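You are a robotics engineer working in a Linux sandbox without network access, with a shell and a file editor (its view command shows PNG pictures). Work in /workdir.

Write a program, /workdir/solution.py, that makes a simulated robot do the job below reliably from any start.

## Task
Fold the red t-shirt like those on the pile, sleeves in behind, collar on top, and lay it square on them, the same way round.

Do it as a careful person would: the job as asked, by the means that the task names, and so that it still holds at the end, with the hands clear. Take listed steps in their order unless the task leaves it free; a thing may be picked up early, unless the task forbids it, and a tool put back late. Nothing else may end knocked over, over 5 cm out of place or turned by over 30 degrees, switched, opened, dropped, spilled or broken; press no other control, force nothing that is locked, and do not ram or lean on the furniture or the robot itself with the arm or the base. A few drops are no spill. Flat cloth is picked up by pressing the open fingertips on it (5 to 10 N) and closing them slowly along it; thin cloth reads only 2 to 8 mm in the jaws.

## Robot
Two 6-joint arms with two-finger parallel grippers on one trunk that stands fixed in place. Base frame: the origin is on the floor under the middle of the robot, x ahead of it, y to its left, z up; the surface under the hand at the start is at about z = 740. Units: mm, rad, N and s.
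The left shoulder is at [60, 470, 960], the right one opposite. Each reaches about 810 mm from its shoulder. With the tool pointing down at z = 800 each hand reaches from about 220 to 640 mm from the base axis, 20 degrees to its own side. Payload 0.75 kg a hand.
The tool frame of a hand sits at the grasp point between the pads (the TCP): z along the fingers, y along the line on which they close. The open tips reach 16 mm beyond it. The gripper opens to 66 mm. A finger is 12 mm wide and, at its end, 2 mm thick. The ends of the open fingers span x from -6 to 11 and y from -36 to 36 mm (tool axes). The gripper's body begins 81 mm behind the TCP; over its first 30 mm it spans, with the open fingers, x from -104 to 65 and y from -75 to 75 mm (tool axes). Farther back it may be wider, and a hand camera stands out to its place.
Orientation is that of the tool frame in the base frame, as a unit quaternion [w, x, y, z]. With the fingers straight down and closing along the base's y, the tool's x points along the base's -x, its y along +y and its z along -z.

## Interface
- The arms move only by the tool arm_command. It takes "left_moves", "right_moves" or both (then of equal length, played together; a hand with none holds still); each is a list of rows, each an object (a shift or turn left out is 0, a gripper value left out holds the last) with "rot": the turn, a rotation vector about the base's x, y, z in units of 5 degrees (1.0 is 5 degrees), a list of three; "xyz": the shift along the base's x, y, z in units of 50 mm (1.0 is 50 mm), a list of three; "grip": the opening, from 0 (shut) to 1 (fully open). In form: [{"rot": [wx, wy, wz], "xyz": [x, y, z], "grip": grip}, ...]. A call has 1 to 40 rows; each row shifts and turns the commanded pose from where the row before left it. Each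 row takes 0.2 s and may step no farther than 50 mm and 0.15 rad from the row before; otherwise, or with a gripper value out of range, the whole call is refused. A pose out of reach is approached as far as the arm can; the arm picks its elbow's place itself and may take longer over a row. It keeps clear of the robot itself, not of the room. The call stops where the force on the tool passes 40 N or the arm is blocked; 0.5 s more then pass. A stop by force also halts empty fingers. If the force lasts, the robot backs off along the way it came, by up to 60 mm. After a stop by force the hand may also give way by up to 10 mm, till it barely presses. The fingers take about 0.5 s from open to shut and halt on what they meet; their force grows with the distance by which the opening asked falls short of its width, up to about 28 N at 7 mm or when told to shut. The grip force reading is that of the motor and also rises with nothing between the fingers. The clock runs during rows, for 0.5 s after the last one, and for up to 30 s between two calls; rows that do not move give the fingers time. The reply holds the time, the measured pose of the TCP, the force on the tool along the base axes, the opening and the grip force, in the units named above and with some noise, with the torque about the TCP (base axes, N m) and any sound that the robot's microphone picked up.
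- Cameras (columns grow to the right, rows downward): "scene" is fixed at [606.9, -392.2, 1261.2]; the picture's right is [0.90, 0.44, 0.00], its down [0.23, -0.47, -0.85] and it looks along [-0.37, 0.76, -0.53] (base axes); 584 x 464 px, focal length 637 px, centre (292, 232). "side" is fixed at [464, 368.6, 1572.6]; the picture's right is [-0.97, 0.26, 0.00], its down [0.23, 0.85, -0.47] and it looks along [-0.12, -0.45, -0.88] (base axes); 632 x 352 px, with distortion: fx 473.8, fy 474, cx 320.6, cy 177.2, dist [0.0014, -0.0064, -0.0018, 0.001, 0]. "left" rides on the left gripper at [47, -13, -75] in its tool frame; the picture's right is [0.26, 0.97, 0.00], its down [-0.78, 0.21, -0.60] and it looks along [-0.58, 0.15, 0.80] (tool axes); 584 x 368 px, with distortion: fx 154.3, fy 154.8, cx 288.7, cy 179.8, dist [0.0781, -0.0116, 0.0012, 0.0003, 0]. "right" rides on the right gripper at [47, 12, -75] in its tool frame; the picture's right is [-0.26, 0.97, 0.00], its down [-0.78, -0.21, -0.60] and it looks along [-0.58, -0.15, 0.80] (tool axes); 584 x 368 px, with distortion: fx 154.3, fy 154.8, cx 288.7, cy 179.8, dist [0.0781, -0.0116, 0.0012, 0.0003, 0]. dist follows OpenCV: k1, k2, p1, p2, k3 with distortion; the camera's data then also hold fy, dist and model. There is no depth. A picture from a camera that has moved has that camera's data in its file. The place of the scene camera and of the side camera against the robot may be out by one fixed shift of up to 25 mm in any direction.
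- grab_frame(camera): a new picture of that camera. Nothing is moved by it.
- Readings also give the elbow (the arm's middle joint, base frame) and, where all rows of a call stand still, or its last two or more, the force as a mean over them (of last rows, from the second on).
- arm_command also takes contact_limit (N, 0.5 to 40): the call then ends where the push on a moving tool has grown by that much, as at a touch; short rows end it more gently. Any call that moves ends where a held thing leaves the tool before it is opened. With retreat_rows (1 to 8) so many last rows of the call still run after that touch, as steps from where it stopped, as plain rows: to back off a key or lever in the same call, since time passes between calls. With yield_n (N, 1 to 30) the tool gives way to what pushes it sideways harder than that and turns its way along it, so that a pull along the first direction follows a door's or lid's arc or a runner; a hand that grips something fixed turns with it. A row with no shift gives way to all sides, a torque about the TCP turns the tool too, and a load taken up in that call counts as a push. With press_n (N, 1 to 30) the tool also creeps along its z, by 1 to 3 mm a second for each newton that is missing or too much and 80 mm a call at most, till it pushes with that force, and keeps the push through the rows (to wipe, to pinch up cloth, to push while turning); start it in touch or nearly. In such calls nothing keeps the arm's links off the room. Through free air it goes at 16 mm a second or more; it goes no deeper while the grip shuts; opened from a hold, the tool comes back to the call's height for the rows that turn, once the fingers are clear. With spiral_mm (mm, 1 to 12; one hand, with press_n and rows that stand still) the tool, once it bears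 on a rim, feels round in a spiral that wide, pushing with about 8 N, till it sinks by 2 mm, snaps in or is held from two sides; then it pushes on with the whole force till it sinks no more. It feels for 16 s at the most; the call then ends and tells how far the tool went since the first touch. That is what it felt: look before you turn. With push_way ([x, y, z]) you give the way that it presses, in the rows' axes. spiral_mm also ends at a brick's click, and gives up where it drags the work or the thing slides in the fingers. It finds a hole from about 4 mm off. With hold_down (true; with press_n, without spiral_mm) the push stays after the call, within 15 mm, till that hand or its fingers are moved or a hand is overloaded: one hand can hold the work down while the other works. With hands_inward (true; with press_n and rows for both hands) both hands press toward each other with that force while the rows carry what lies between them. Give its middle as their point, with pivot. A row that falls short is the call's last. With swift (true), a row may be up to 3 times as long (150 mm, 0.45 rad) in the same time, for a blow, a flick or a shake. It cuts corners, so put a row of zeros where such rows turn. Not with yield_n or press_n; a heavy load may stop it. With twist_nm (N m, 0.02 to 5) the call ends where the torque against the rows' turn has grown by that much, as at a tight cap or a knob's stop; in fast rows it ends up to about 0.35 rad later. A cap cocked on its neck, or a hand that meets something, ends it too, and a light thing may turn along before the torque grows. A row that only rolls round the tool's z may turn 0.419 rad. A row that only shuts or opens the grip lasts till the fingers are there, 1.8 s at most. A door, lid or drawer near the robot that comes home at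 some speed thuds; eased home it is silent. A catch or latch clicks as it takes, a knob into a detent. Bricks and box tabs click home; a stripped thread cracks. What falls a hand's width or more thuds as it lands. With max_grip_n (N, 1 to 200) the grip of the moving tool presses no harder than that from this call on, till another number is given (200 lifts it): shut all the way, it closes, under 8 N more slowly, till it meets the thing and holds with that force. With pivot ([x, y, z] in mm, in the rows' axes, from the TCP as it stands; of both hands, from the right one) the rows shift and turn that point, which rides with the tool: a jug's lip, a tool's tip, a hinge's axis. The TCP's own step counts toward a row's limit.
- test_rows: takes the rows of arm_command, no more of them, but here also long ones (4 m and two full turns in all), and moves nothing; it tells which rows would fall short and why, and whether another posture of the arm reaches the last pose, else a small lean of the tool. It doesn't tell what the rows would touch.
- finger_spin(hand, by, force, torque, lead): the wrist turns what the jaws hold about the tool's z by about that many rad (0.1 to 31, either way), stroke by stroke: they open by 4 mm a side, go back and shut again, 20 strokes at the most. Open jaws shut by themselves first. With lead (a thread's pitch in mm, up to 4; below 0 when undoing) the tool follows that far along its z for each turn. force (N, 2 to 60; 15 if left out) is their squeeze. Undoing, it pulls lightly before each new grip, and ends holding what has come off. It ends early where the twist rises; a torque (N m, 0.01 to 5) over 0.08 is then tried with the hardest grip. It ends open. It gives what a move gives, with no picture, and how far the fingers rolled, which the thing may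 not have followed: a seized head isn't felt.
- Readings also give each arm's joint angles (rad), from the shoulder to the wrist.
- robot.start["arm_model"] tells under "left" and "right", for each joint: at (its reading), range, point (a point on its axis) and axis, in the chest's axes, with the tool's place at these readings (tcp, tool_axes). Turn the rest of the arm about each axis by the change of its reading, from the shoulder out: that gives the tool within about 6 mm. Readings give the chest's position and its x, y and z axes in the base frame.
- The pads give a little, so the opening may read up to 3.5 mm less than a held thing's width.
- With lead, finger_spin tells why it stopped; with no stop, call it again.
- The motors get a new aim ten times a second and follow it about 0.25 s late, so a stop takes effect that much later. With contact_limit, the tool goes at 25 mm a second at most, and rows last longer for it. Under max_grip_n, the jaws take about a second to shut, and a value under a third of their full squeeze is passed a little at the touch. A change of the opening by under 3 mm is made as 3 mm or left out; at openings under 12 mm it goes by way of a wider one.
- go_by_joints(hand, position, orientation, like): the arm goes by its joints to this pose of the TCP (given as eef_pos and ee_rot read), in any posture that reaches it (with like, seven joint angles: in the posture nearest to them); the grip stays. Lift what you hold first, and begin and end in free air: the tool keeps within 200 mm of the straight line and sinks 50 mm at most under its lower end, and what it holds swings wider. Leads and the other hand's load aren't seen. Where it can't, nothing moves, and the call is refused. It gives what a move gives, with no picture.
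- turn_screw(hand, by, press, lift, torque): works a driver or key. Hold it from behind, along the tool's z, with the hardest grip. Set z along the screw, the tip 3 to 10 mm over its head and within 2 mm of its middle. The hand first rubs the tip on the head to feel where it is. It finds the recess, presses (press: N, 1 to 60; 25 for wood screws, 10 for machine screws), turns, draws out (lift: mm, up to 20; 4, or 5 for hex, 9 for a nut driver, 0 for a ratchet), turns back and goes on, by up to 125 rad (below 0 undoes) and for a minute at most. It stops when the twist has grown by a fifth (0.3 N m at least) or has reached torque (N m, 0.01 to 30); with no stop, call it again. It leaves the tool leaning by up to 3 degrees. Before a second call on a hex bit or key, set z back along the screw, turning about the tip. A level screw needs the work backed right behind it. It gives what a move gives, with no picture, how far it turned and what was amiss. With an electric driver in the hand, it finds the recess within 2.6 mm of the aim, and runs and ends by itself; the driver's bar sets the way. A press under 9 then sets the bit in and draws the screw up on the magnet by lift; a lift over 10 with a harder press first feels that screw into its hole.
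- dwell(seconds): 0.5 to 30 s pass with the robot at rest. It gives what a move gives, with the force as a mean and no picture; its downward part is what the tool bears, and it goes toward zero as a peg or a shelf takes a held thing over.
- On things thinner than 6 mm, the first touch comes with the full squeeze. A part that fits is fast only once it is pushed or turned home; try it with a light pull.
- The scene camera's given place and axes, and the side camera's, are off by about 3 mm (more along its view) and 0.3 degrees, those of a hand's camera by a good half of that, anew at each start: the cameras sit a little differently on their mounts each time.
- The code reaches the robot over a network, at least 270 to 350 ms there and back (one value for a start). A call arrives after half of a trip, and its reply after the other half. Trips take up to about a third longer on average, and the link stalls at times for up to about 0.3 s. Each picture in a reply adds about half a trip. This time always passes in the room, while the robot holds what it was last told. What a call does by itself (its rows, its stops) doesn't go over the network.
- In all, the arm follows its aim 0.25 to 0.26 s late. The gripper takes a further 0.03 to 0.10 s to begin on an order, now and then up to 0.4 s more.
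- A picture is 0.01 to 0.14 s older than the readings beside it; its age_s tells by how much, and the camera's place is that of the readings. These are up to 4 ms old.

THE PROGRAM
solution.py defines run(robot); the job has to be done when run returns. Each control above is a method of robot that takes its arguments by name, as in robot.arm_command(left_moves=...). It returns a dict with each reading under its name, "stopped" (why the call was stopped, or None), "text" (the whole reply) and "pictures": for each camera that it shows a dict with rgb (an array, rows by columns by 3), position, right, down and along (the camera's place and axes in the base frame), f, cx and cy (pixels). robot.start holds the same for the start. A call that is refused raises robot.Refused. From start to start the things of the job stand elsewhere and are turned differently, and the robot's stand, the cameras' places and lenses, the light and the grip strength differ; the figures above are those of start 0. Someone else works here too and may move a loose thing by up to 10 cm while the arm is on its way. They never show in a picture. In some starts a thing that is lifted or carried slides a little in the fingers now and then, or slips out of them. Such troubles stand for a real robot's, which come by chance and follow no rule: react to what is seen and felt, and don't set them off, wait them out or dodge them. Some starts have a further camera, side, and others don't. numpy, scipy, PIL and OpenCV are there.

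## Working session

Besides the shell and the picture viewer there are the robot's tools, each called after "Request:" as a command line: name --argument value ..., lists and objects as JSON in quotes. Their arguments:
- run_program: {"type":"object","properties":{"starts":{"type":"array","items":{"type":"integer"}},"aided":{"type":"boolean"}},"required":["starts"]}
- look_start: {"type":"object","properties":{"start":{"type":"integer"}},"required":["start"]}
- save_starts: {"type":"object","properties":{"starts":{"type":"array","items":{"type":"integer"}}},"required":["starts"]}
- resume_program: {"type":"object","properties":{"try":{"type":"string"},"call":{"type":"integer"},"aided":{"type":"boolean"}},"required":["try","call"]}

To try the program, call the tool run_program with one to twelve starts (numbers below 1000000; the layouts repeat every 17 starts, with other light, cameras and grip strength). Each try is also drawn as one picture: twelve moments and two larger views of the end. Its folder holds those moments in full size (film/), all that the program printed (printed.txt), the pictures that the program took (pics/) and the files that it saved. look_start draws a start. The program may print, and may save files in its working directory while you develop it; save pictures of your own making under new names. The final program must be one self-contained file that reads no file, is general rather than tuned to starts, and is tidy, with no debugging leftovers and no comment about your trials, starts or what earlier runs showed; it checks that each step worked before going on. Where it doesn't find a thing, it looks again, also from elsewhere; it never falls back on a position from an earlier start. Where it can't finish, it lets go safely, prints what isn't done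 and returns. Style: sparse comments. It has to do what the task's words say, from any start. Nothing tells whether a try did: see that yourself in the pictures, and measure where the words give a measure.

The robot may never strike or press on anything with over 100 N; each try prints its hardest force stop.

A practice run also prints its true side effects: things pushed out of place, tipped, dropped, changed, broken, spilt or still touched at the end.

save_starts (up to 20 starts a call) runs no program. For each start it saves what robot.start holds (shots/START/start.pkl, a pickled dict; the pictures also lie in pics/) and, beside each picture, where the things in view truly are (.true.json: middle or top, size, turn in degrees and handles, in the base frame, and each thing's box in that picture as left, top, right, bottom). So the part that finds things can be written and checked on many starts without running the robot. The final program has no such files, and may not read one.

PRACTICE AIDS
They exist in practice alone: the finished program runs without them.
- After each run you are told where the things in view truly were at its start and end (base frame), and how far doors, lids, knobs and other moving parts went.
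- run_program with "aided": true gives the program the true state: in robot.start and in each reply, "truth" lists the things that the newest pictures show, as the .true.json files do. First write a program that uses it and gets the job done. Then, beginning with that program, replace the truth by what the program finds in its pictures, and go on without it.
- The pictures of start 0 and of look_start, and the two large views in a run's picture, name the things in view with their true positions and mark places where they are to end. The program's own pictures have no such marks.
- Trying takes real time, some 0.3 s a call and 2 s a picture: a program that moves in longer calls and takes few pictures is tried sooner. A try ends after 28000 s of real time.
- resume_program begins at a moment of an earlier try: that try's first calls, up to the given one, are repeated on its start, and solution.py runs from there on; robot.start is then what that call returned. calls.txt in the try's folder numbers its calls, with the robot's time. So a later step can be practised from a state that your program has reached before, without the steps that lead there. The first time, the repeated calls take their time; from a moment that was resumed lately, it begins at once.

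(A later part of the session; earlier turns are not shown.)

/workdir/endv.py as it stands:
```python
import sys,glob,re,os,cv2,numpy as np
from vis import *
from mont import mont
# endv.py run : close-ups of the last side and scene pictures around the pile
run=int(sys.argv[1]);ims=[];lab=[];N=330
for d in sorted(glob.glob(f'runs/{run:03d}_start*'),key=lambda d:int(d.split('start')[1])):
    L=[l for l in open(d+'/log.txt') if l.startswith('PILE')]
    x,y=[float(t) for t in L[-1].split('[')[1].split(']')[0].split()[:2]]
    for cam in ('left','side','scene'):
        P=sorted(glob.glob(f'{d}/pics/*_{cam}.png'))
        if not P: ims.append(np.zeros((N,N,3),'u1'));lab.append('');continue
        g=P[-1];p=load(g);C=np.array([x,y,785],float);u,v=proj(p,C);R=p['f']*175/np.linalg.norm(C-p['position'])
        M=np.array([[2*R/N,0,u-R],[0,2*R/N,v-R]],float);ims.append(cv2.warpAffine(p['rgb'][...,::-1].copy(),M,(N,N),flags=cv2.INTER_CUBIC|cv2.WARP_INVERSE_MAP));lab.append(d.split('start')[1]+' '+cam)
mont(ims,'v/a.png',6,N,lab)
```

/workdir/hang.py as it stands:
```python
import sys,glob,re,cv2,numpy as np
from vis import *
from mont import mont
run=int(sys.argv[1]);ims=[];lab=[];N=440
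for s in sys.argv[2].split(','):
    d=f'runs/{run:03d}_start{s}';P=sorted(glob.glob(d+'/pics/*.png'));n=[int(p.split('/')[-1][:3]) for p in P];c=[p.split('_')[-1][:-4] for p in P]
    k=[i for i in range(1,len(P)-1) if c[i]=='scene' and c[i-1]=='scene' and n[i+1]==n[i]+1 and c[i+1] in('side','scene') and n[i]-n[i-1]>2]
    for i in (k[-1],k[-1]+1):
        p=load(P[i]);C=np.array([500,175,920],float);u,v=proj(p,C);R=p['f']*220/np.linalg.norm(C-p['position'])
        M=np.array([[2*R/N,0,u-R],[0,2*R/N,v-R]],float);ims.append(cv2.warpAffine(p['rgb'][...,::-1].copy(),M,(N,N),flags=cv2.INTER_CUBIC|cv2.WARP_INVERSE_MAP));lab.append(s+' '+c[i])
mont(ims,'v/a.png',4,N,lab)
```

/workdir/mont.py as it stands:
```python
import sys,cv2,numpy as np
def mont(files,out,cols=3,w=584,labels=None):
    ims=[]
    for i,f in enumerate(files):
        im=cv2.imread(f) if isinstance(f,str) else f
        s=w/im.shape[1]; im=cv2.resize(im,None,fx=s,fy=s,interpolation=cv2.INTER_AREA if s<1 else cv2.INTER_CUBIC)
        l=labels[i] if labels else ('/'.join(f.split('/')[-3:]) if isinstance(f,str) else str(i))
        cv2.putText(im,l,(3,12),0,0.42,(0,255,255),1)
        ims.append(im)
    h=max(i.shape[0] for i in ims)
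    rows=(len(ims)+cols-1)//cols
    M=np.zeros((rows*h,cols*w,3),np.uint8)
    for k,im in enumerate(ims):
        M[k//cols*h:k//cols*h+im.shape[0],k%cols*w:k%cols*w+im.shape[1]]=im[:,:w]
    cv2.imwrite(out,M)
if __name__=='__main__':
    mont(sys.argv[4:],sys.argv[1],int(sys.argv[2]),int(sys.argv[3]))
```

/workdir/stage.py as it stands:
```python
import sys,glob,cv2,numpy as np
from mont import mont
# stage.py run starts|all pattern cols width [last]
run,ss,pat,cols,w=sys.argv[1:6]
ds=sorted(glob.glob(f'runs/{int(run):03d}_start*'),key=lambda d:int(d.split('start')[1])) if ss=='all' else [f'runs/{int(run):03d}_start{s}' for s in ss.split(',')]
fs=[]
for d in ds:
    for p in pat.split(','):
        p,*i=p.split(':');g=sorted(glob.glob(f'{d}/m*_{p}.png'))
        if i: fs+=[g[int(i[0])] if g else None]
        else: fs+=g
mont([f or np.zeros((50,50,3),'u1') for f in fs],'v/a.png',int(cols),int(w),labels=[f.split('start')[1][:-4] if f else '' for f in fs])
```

View /workdir/v/a.png

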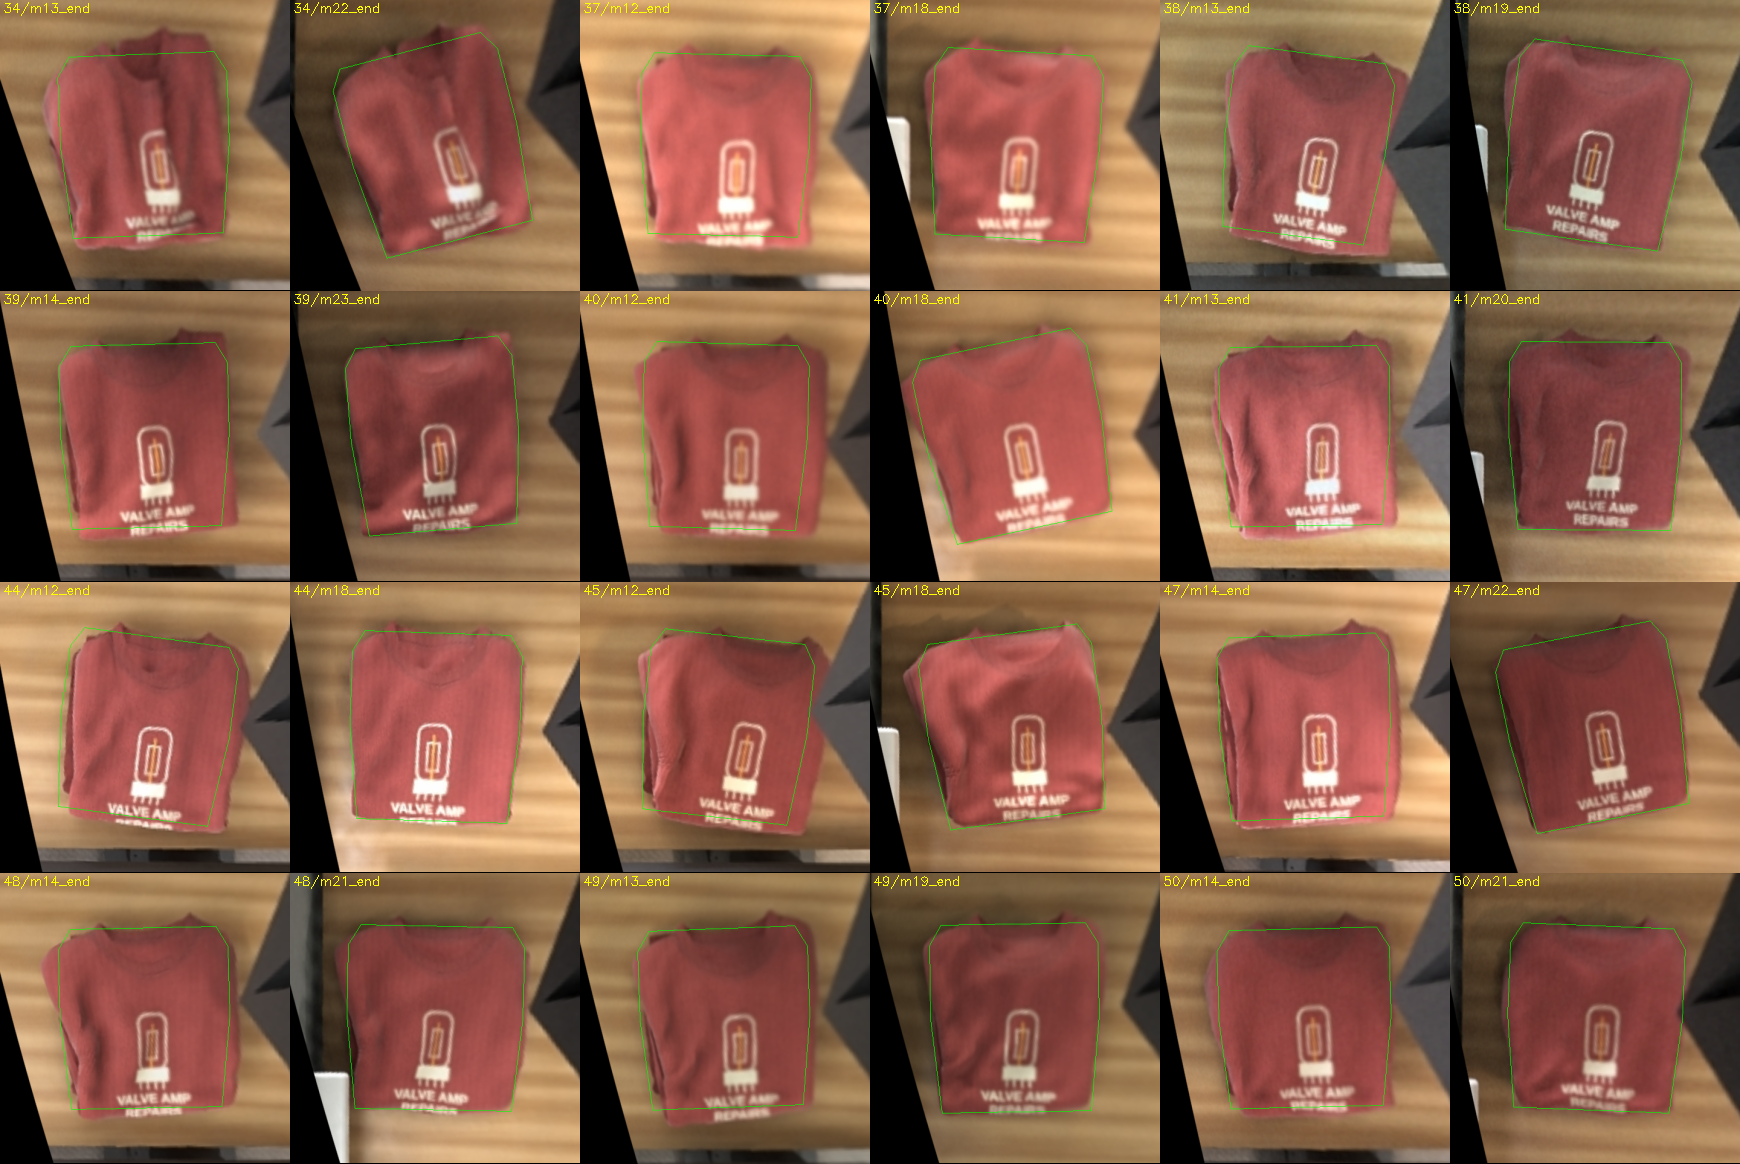

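```bash
cd /workdir && python3 endv.py 24 && cp v/a.png v/b.png && python3 hang.py 24 34,40,45,48,37,44
```

```text
(no output)
```

View /workdir/v/b.png

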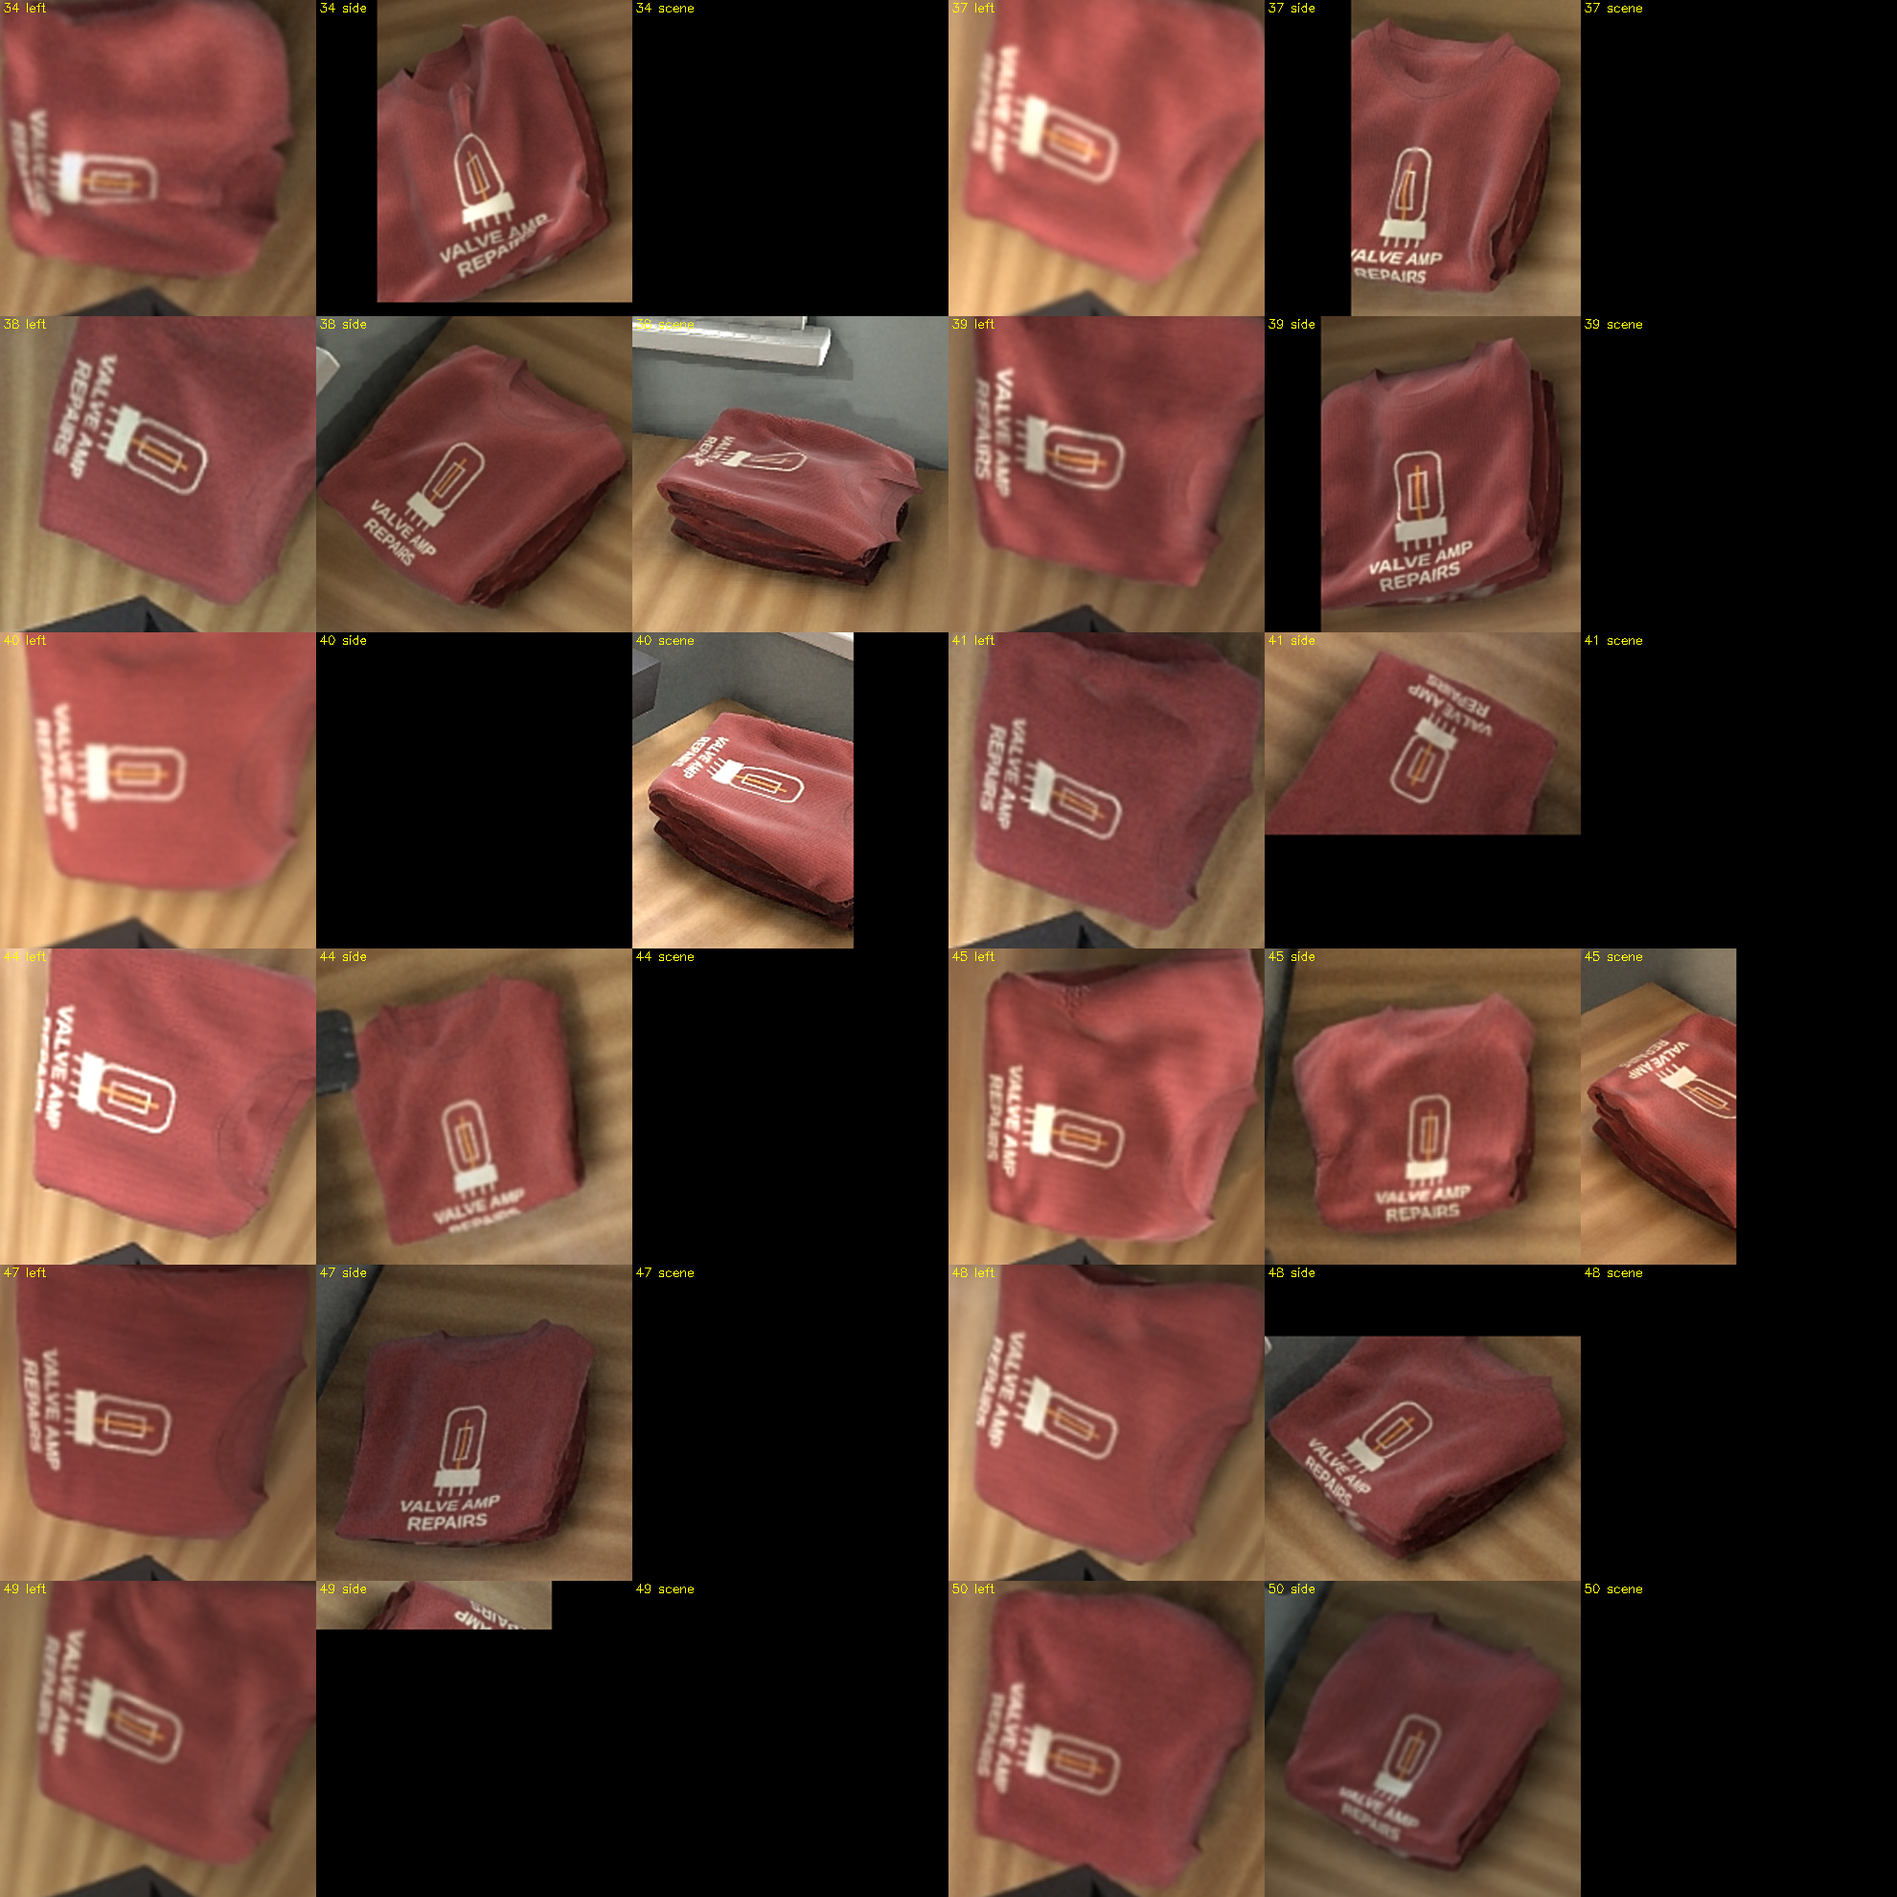

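View /workdir/v/a.png

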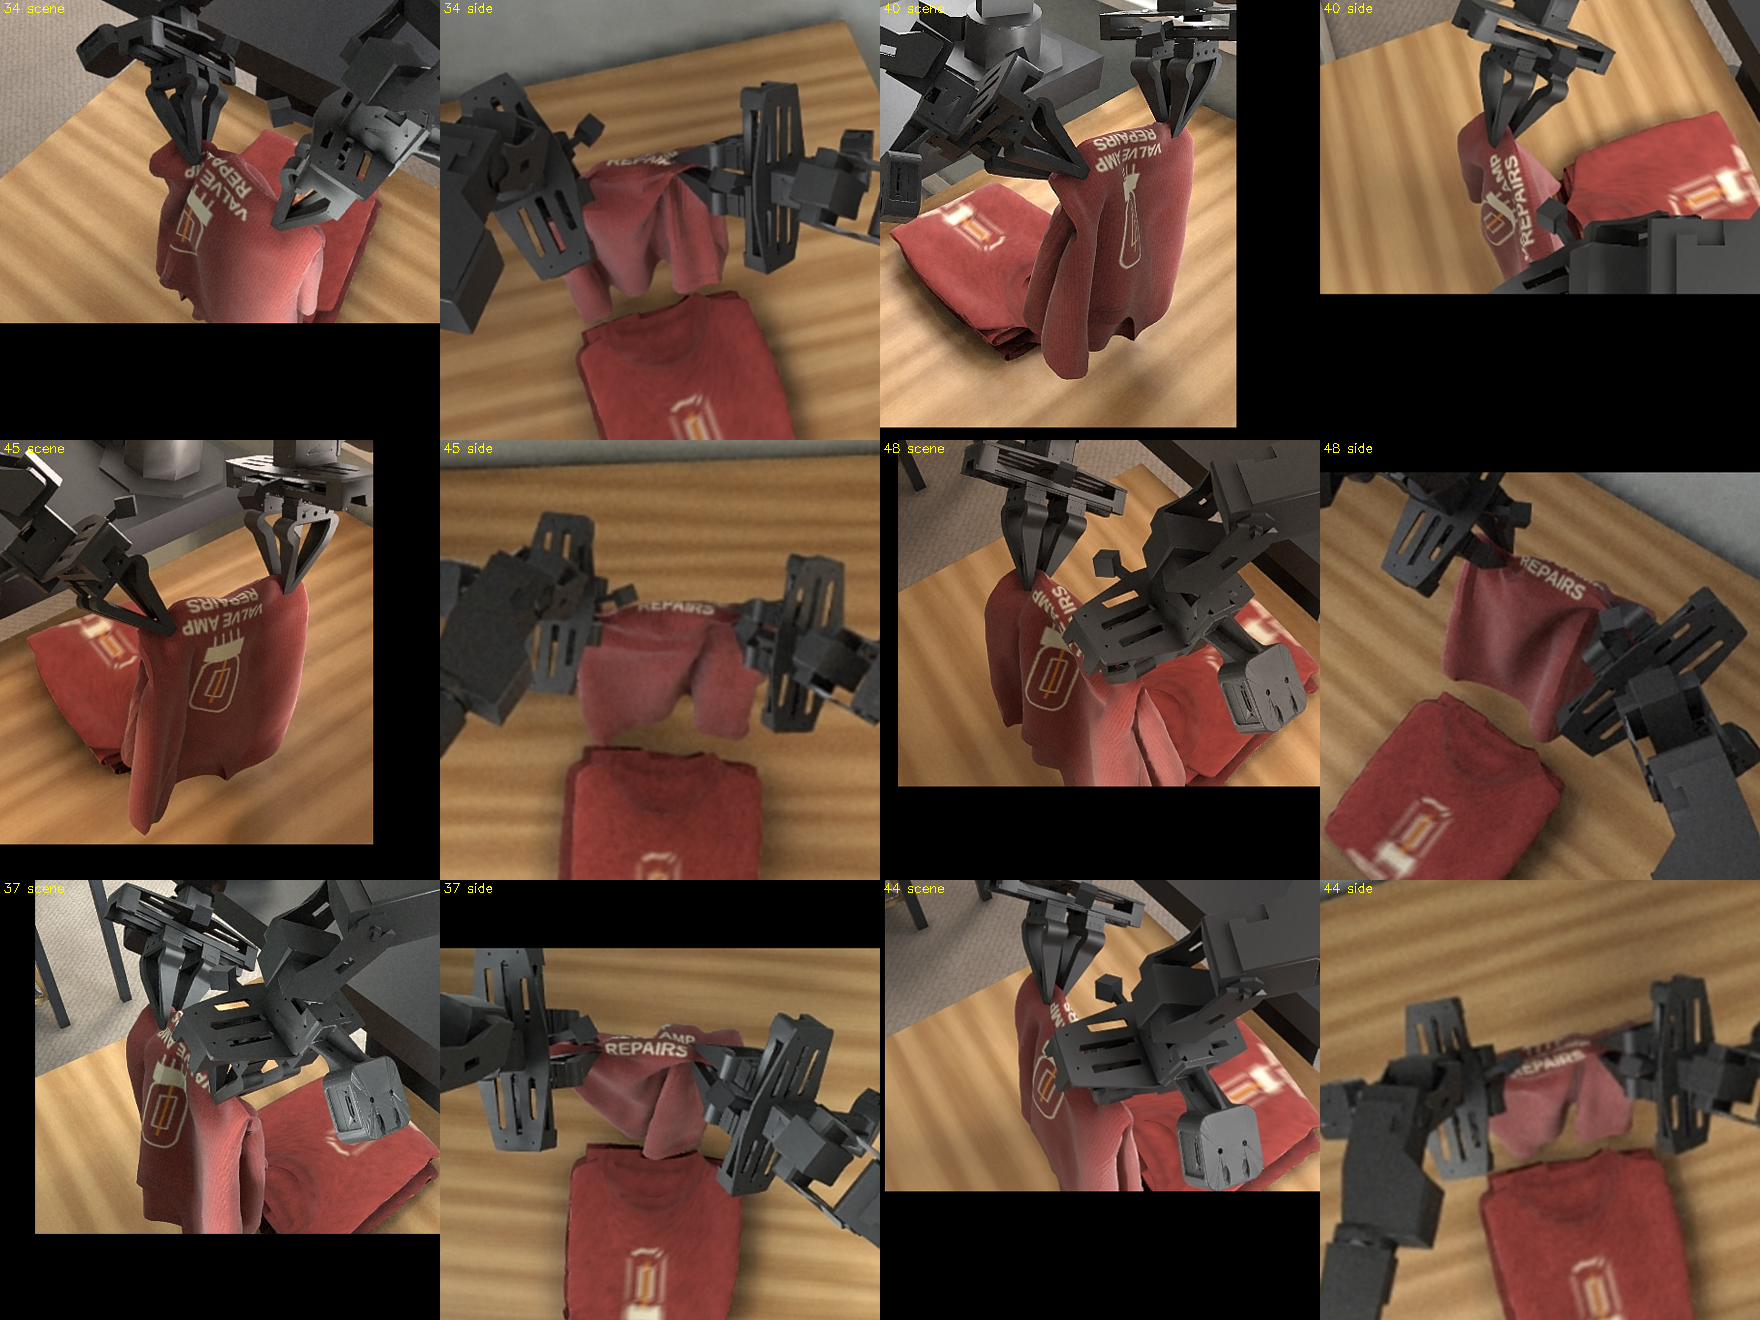

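```bash
cd /workdir && python3 stage.py 24 34,38,45 f1:0,f2:0,f2:1,f2:-1 4 440; grep -v "gone\|folded red" runs/024_start34/log.txt | grep -v "shove\|PILE\|PUSHED\|shoot\|hover" | cut -c1-250 | head -70
```

```text
LAYOUT 0 {} cams ['scene', 'right', 'left', 'side']
SHIRT survey 0 [492.4 129.7   9.5   0.  100.  100.  100.  100.  100.  100. ] [0.99, 0.99, 42.75]  table [ 179.7  874.6 -193.8  747.4   -0.7]
  TRUTH {'name': 'red t-shirt', 'centre': [514.0, 132.0, 742.0], 'corners': [[226.0, 266.0, 742.0], [290.0, -93.0, 743.0], [687.0, -116.0, 743.0], [591.0, 424.0, 743.0]], 'top_z': 747.0, 'own_corners': [[226.0, 266.0, 742.0], [290.0, -93.0, 743.0], [
  slide        t=18.4 real=39  | l [616.  259.8 759.1] e[ 3.7 -1.6  7.1] Fz 7.0 w 53.1 1.4 | r [336.1  44.3 762.5] e[ 1.3  2.  10.5] Fz 8.5 w 52.5 0.0
  slide        t=22.3 real=114  | l [336.9 208.7 758.2] e[ 9.  -0.4  6.2] Fz 11.0 w 52.5 0.0 | r [510.  -83.6 761.1] e[-3.7  8.1  9.1] Fz 8.5 w 53.1 0.9
  slide        t=24.1 real=150  | l [327.1 211.8 833.5] e[-0.8  2.7 -8.5] Fz -4.2 w 53.1 0.1 | r [506.3 -94.6 813.1] e[ -7.4  -2.9 -28.9] Fz -2.7 w 52.8 0.0
SHIRT look 0 [441.   75.6  93.2   0.  100.  100.  100.  100.  100.  100. ] [0.99, 0.97, 0.0]  table [ 179.7  874.6 -193.8  747.4   -0.7]
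  TRUTH {'name': 'red t-shirt', 'centre': [445.0, 92.0, 742.0], 'corners': [[166.0, 199.0, 735.0], [282.0, -173.0, 742.0], [636.0, -156.0, 742.0], [710.0, 233.0, 742.0]], 'top_z': 753.0, 'own_corners': [[282.0, -173.0, 742.0], [636.0, -156.0, 742.0],
  pinch        t=35.8 real=188  | l [336.  276.  758.1] e[ 1.3 -2.   6.1] Fz 30.2 w 45.8 1.0 | r [ 357.  -143.8  760.9] e[0.9 3.6 8.9] Fz 22.5 w 46.1 0.1
  pinch        t=41.2 real=267  | l [334.5 277.3 758. ] e[-0.2 -0.7  8.4] Fz 12.5 w 3.5 33.0 | r [ 354.3 -145.3  760.1] e[-1.8  2.1 10.5] Fz 7.9 w 3.2 32.8
  pinch        t=43.1 real=292  | l [326.1 282.6 789.6] e[ -8.4   5.3 -13.4] Fz -3.5 w 3.5 33.1 | r [ 346.7 -153.4  785.8] e[ -7.6  -8.1 -19.3] Fz -2.8 w 3.2 32.7
  fold_side    t=45.5 real=327  | l [478.8 288.1 940.7] e[-5.5 -1.5 -5.3] Fz -1.3 w 3.5 33.3 | r [ 499.4 -142.4  940.4] e[-6.7  1.5 -5.6] Fz -2.2 w 3.2 33.2
  fold_side    t=48.6 real=366  | l [287.3 282.7 773.8] e[ -2.2   2.9 -10.2] Fz -2.7 w 3.5 32.6 | r [ 306.6 -161.1  774.2] e[-4.8 -7.4 -9.8] Fz -3.2 w 3.2 32.8
  let_go       t=50.2 real=384  | l [286.2 283.4 773.9] e[ -3.3   3.6 -11.1] Fz -4.0 w 26.2 0.2 | r [ 306.2 -161.1  774.5] e[ -5.2  -7.4 -10.5] Fz -1.5 w 26.2 0.0
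  let_go       t=51.9 real=397  | l [283.7 286.4 842.7] e[ -5.8   6.6 -12.3] Fz -3.5 w 26.2 0.1 | r [ 304.7 -159.4  839. ] e[ -6.7  -5.7 -16. ] Fz -2.8 w 26.2 0.1
SHIRT look 1 [377.7  69.4  95.4   2.5 112.9 105.7 101.2 100.  100.  100. ] [0.98, 0.98, 0.0]  table [ 179.7  874.6 -193.8  747.4   -0.7]
  TRUTH {'name': 'red t-shirt', 'centre': [411.0, 87.0, 744.0], 'corners': [[262.0, 283.0, 754.0], [291.0, -178.0, 746.0], [582.0, -154.0, 751.0], [642.0, 238.0, 743.0]], 'top_z': 759.0, 'own_corners': [[347.0, -177.0, 742.0], [582.0, -154.0, 751.0],
  pinch        t=62.9 real=419  | l [453.2 283.  758.5] e[ 1.4 -2.3  6.5] Fz 16.9 w 46.1 1.8 | r [ 495.4 -136.8  760.8] e[1.8 1.8 8.8] Fz 4.8 w 45.4 0.3
  pinch        t=71.8 real=540  | l [453.7 283.3 758. ] e[ 1.9 -2.   8.4] Fz 9.2 w 5.4 4.4 | r [ 496.2 -135.9  759.6] e[ 2.6  2.7 10. ] Fz 8.6 w 1.9 33.6
  pinch        t=73.6 real=567  | l [443.7 288.4 781.3] e[-10.    5.1 -21.7] Fz -3.2 w 2.9 32.3 | r [ 487.8 -142.5  772.3] e[ -8.4  -6.6 -32.3] Fz -2.4 w 1.9 33.3
  fold_side    t=76.0 real=601  | l [316.6 276.7 933.1] e[ -0.5   0.6 -12.9] Fz -1.1 w 2.9 33.0 | r [ 361.6 -156.6  926. ] e[  1.9  -0.7 -20. ] Fz -0.3 w 1.9 32.8
  fold_side    t=78.7 real=631  | l [445.1 289.7 779.2] e[-6.3  0.4 -4.8] Fz 0.4 w 2.9 32.8 | r [ 487.6 -145.9  775. ] e[-6.4 -3.3 -9. ] Fz 1.4 w 1.9 33.2
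  let_go       t=80.3 real=646  | l [445.8 291.2 778.9] e[-5.6  1.9 -6.1] Fz 1.2 w 25.9 0.0 | r [ 489.6 -146.7  775.5] e[-4.4 -4.1 -9.5] Fz 0.4 w 25.9 0.1
  let_go       t=81.9 real=654  | l [443.7 294.1 831.5] e[ -7.7   4.8 -23.5] Fz -3.2 w 25.9 0.1 | r [ 486.9 -149.3  822.2] e[ -7.1  -6.7 -32.8] Fz -3.2 w 25.9 0.0
SHIRT look 2 [393.9  74.3  95.6   7.1 111.6 110.9 106.2  85.7  89.5  85.5] [0.98, 0.97, 0.0]  table [ 179.7  874.6 -193.8  747.4   -0.7]
  TRUTH {'name': 'red t-shirt', 'centre': [377.0, 95.0, 749.0], 'corners': [[270.0, 284.0, 743.0], [313.0, -173.0, 752.0], [510.0, -148.0, 746.0], [454.0, 317.0, 761.0]], 'top_z': 771.0, 'own_corners': [[350.0, -173.0, 742.0], [421.0, -143.0, 744.0],
  slide        t=95.0 real=677  | l [326.7 166.1 759.8] e[ 2.3 -1.8  7.8] Fz 10.4 w 33.0 0.3 | r [448.9 -47.1 762. ] e[ 2.4  4.1 10. ] Fz 10.9 w 32.6 0.1
  slide        t=99.8 real=747  | l [552.  -14.3 757.7] e[1.3 0.2 5.7] Fz 5.7 w 33.0 0.3 | r [315.5 -93.9 760.9] e[2.4 1.1 8.9] Fz 7.8 w 33.0 0.1
  slide        t=101.7 real=769  | l [544.6  -9.1 805.5] e[ -7.4   5.2 -42.2] Fz -2.6 w 33.0 0.0 | r [308.9 -97.6 826.6] e[ -6.6  -3.7 -24.3] Fz -3.2 w 33.0 0.0
SHIRT look 2 [444.  -66.9  -6.3  10.1 116.7 106.3 101.5  87.2  80.2  86.9] [0.98, 0.98, 0.0]  table [ 179.7  874.6 -193.8  747.4   -0.7]
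  TRUTH {'name': 'red t-shirt', 'centre': [476.0, -54.0, 748.0], 'corners': [[210.0, -135.0, 748.0], [676.0, -176.0, 756.0], [682.0, 14.0, 745.0], [234.0, 71.0, 742.0]], 'top_z': 772.0, 'own_corners': [[225.0, 27.0, 742.0], [231.0, -49.0, 742.0], [59
  draw_out     t=119.4 real=794  | l [477.5 490.  793.2] e[-0.9 -1.7  3.2] Fz 10.7 w 65.9 0.0
  draw_out     t=125.2 real=803  | l [483.  405.4 791.9] e[ 4.6 13.1  1.9] Fz 24.4 w 65.3 0.1
  draw_out     t=127.0 real=807  | l [470.7 393.1 835.3] e[-12.3 -12.3 -36.6] Fz -3.7 w 65.9 0.0
SHIRT look 2 [442.5 -67.3  -6.5  12.4 122.  106.6 102.6  87.9  80.   85.8] [0.95, 0.98, 0.0]  table [ 179.7  874.6 -193.8  747.4   -0.7]
  TRUTH {'name': 'red t-shirt', 'centre': [476.0, -54.0, 748.0], 'corners': [[210.0, -135.0, 748.0], [676.0, -176.0, 756.0], [682.0, 14.0, 745.0], [234.0, 71.0, 742.0]], 'top_z': 772.0, 'own_corners': [[225.0, 27.0, 742.0], [231.0, -49.0, 742.0], [59
  pinch        t=211.0 real=914  | l [453.7   4.1 758.4] e[ 0.8 -2.9  6.4] Fz 7.5 w 59.8 0.1 | r [ 440.9 -113.1  766.1] e[ 2.   3.1 14.1] Fz 18.7 w 60.2 1.4
  pinch        t=220.8 real=1107  | l [454.9  -0.9 758. ] e[ 2.  -7.9  8.8] Fz 8.7 w 7.7 11.4 | r [ 441.  -114.4  763.2] e[ 2.1  1.8 14. ] Fz 8.0 w 2.2 25.3
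  pinch        t=222.7 real=1144  | l [446.1   8.4 763. ] e[ -8.8   9.3 -40. ] Fz -3.5 w 7.4 9.9 | r [ 433.5 -121.2  782.4] e[ -7.5  -6.8 -25.8] Fz -3.4 w 1.9 24.9
  pinch        t=224.3 real=1166  | r [ 432.9 -122.3  782.7] e[ -8.1  -7.9 -25.5] Fz -2.7 w 12.2 0.0
  pinch        t=226.0 real=1186  | r [ 433.4 -121.   805.6] e[ -7.6  -6.6 -27.6] Fz -3.1 w 25.9 0.1
  pinch        t=227.6 real=1205  | r [ 434.5 -120.4  807.4] e[ -6.5  -6.  -25.8] Fz -2.6 w 65.9 0.1
  pinch        t=229.2 real=1225  | r [ 441.9 -118.2  776.6] e[ 3.8  5.  24.6] Fz 2.9 w 65.9 0.0
  pinch        t=238.1 real=1336  | r [ 442.5 -116.6  763.6] e[ 4.4  6.6 14.6] Fz 9.6 w 5.4 4.1
  pinch        t=239.9 real=1360  | r [ 435.8 -122.9  785.7] e[ -6.7  -6.3 -22.9] Fz -2.9 w 5.1 3.8
  fold_onto_pile t=243.4 real=1402  | l [ 509.   241.3 1020.9] e[  0.6  -2.9 -23.1] Fz 1.4 w 7.0 8.3 | r [ 514.3  116.1 1025.1] e[  1.4  -4.2 -18.9] Fz -1.3 w 5.1 3.6
  TRUTH {'name': 'red t-shirt', 'centre': [516.0, 192.0, 917.0], 'corners': [[459.0, 117.0, 849.0], [538.0, 96.0, 811.0], [567.0, 265.0, 826.0], [469.0, 271.0, 805.0]], 'top_z': 1042.0, 'own_corners': [[479.0, 269.0, 800.0], [503.0, 160.0, 837.0], [5
  fold_onto_pile t=247.2 real=1445  | l [261.2 237.7 835. ] e[-1.4  2.4  1. ] Fz 2.8 w 7.0 7.7 | r [269.7 108.2 828.2] e[ 2.6 -3.1 -5.8] Fz 2.1 w 3.5 33.2
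  let_go       t=248.8 real=1463  | l [260.2 237.6 833.5] e[-2.4  2.3 -1.5] Fz 1.7 w 25.9 0.0 | r [268.7 108.1 826.9] e[ 1.6 -3.2 -8.1] Fz 1.1 w 25.6 0.0
  let_go       t=250.5 real=1477  | l [256.4 241.1 891.8] e[ -6.2   5.8 -13.2] Fz -3.9 w 25.9 0.1 | r [265.9 101.9 865.9] e[ -1.2  -9.4 -39.1] Fz -2.8 w 25.6 0.1
  trace_end over [21.1  5.6 13.4 -4.7] stray 0.0
  TRUTH {'name': 'red t-shirt', 'centre': [359.0, 193.0, 798.0], 'corners': [[242.0, 257.0, 816.0], [262.0, 80.0, 803.0], [501.0, 106.0, 804.0], [449.0, 298.0, 779.0]], 'top_z': 832.0, 'own_corners': [[437.0, 290.0, 782.0], [435.0, 169.0, 783.0], [44
HOME [462.7 544.4  16.5] [17.5  5.7 -1.8]
  trace_end over [12.2  0.6  3.4  1.5] stray 0.0
  TRUTH {'name': 'red t-shirt', 'centre': [474.0, 563.0, 797.0], 'corners': [[348.0, 611.0, 812.0], [392.0, 436.0, 802.0], [627.0, 496.0, 803.0], [549.0, 678.0, 775.0]], 'top_z': 829.0, 'own_corners': [[538.0, 669.0, 780.0], [552.0, 549.0, 783.0], [5
```

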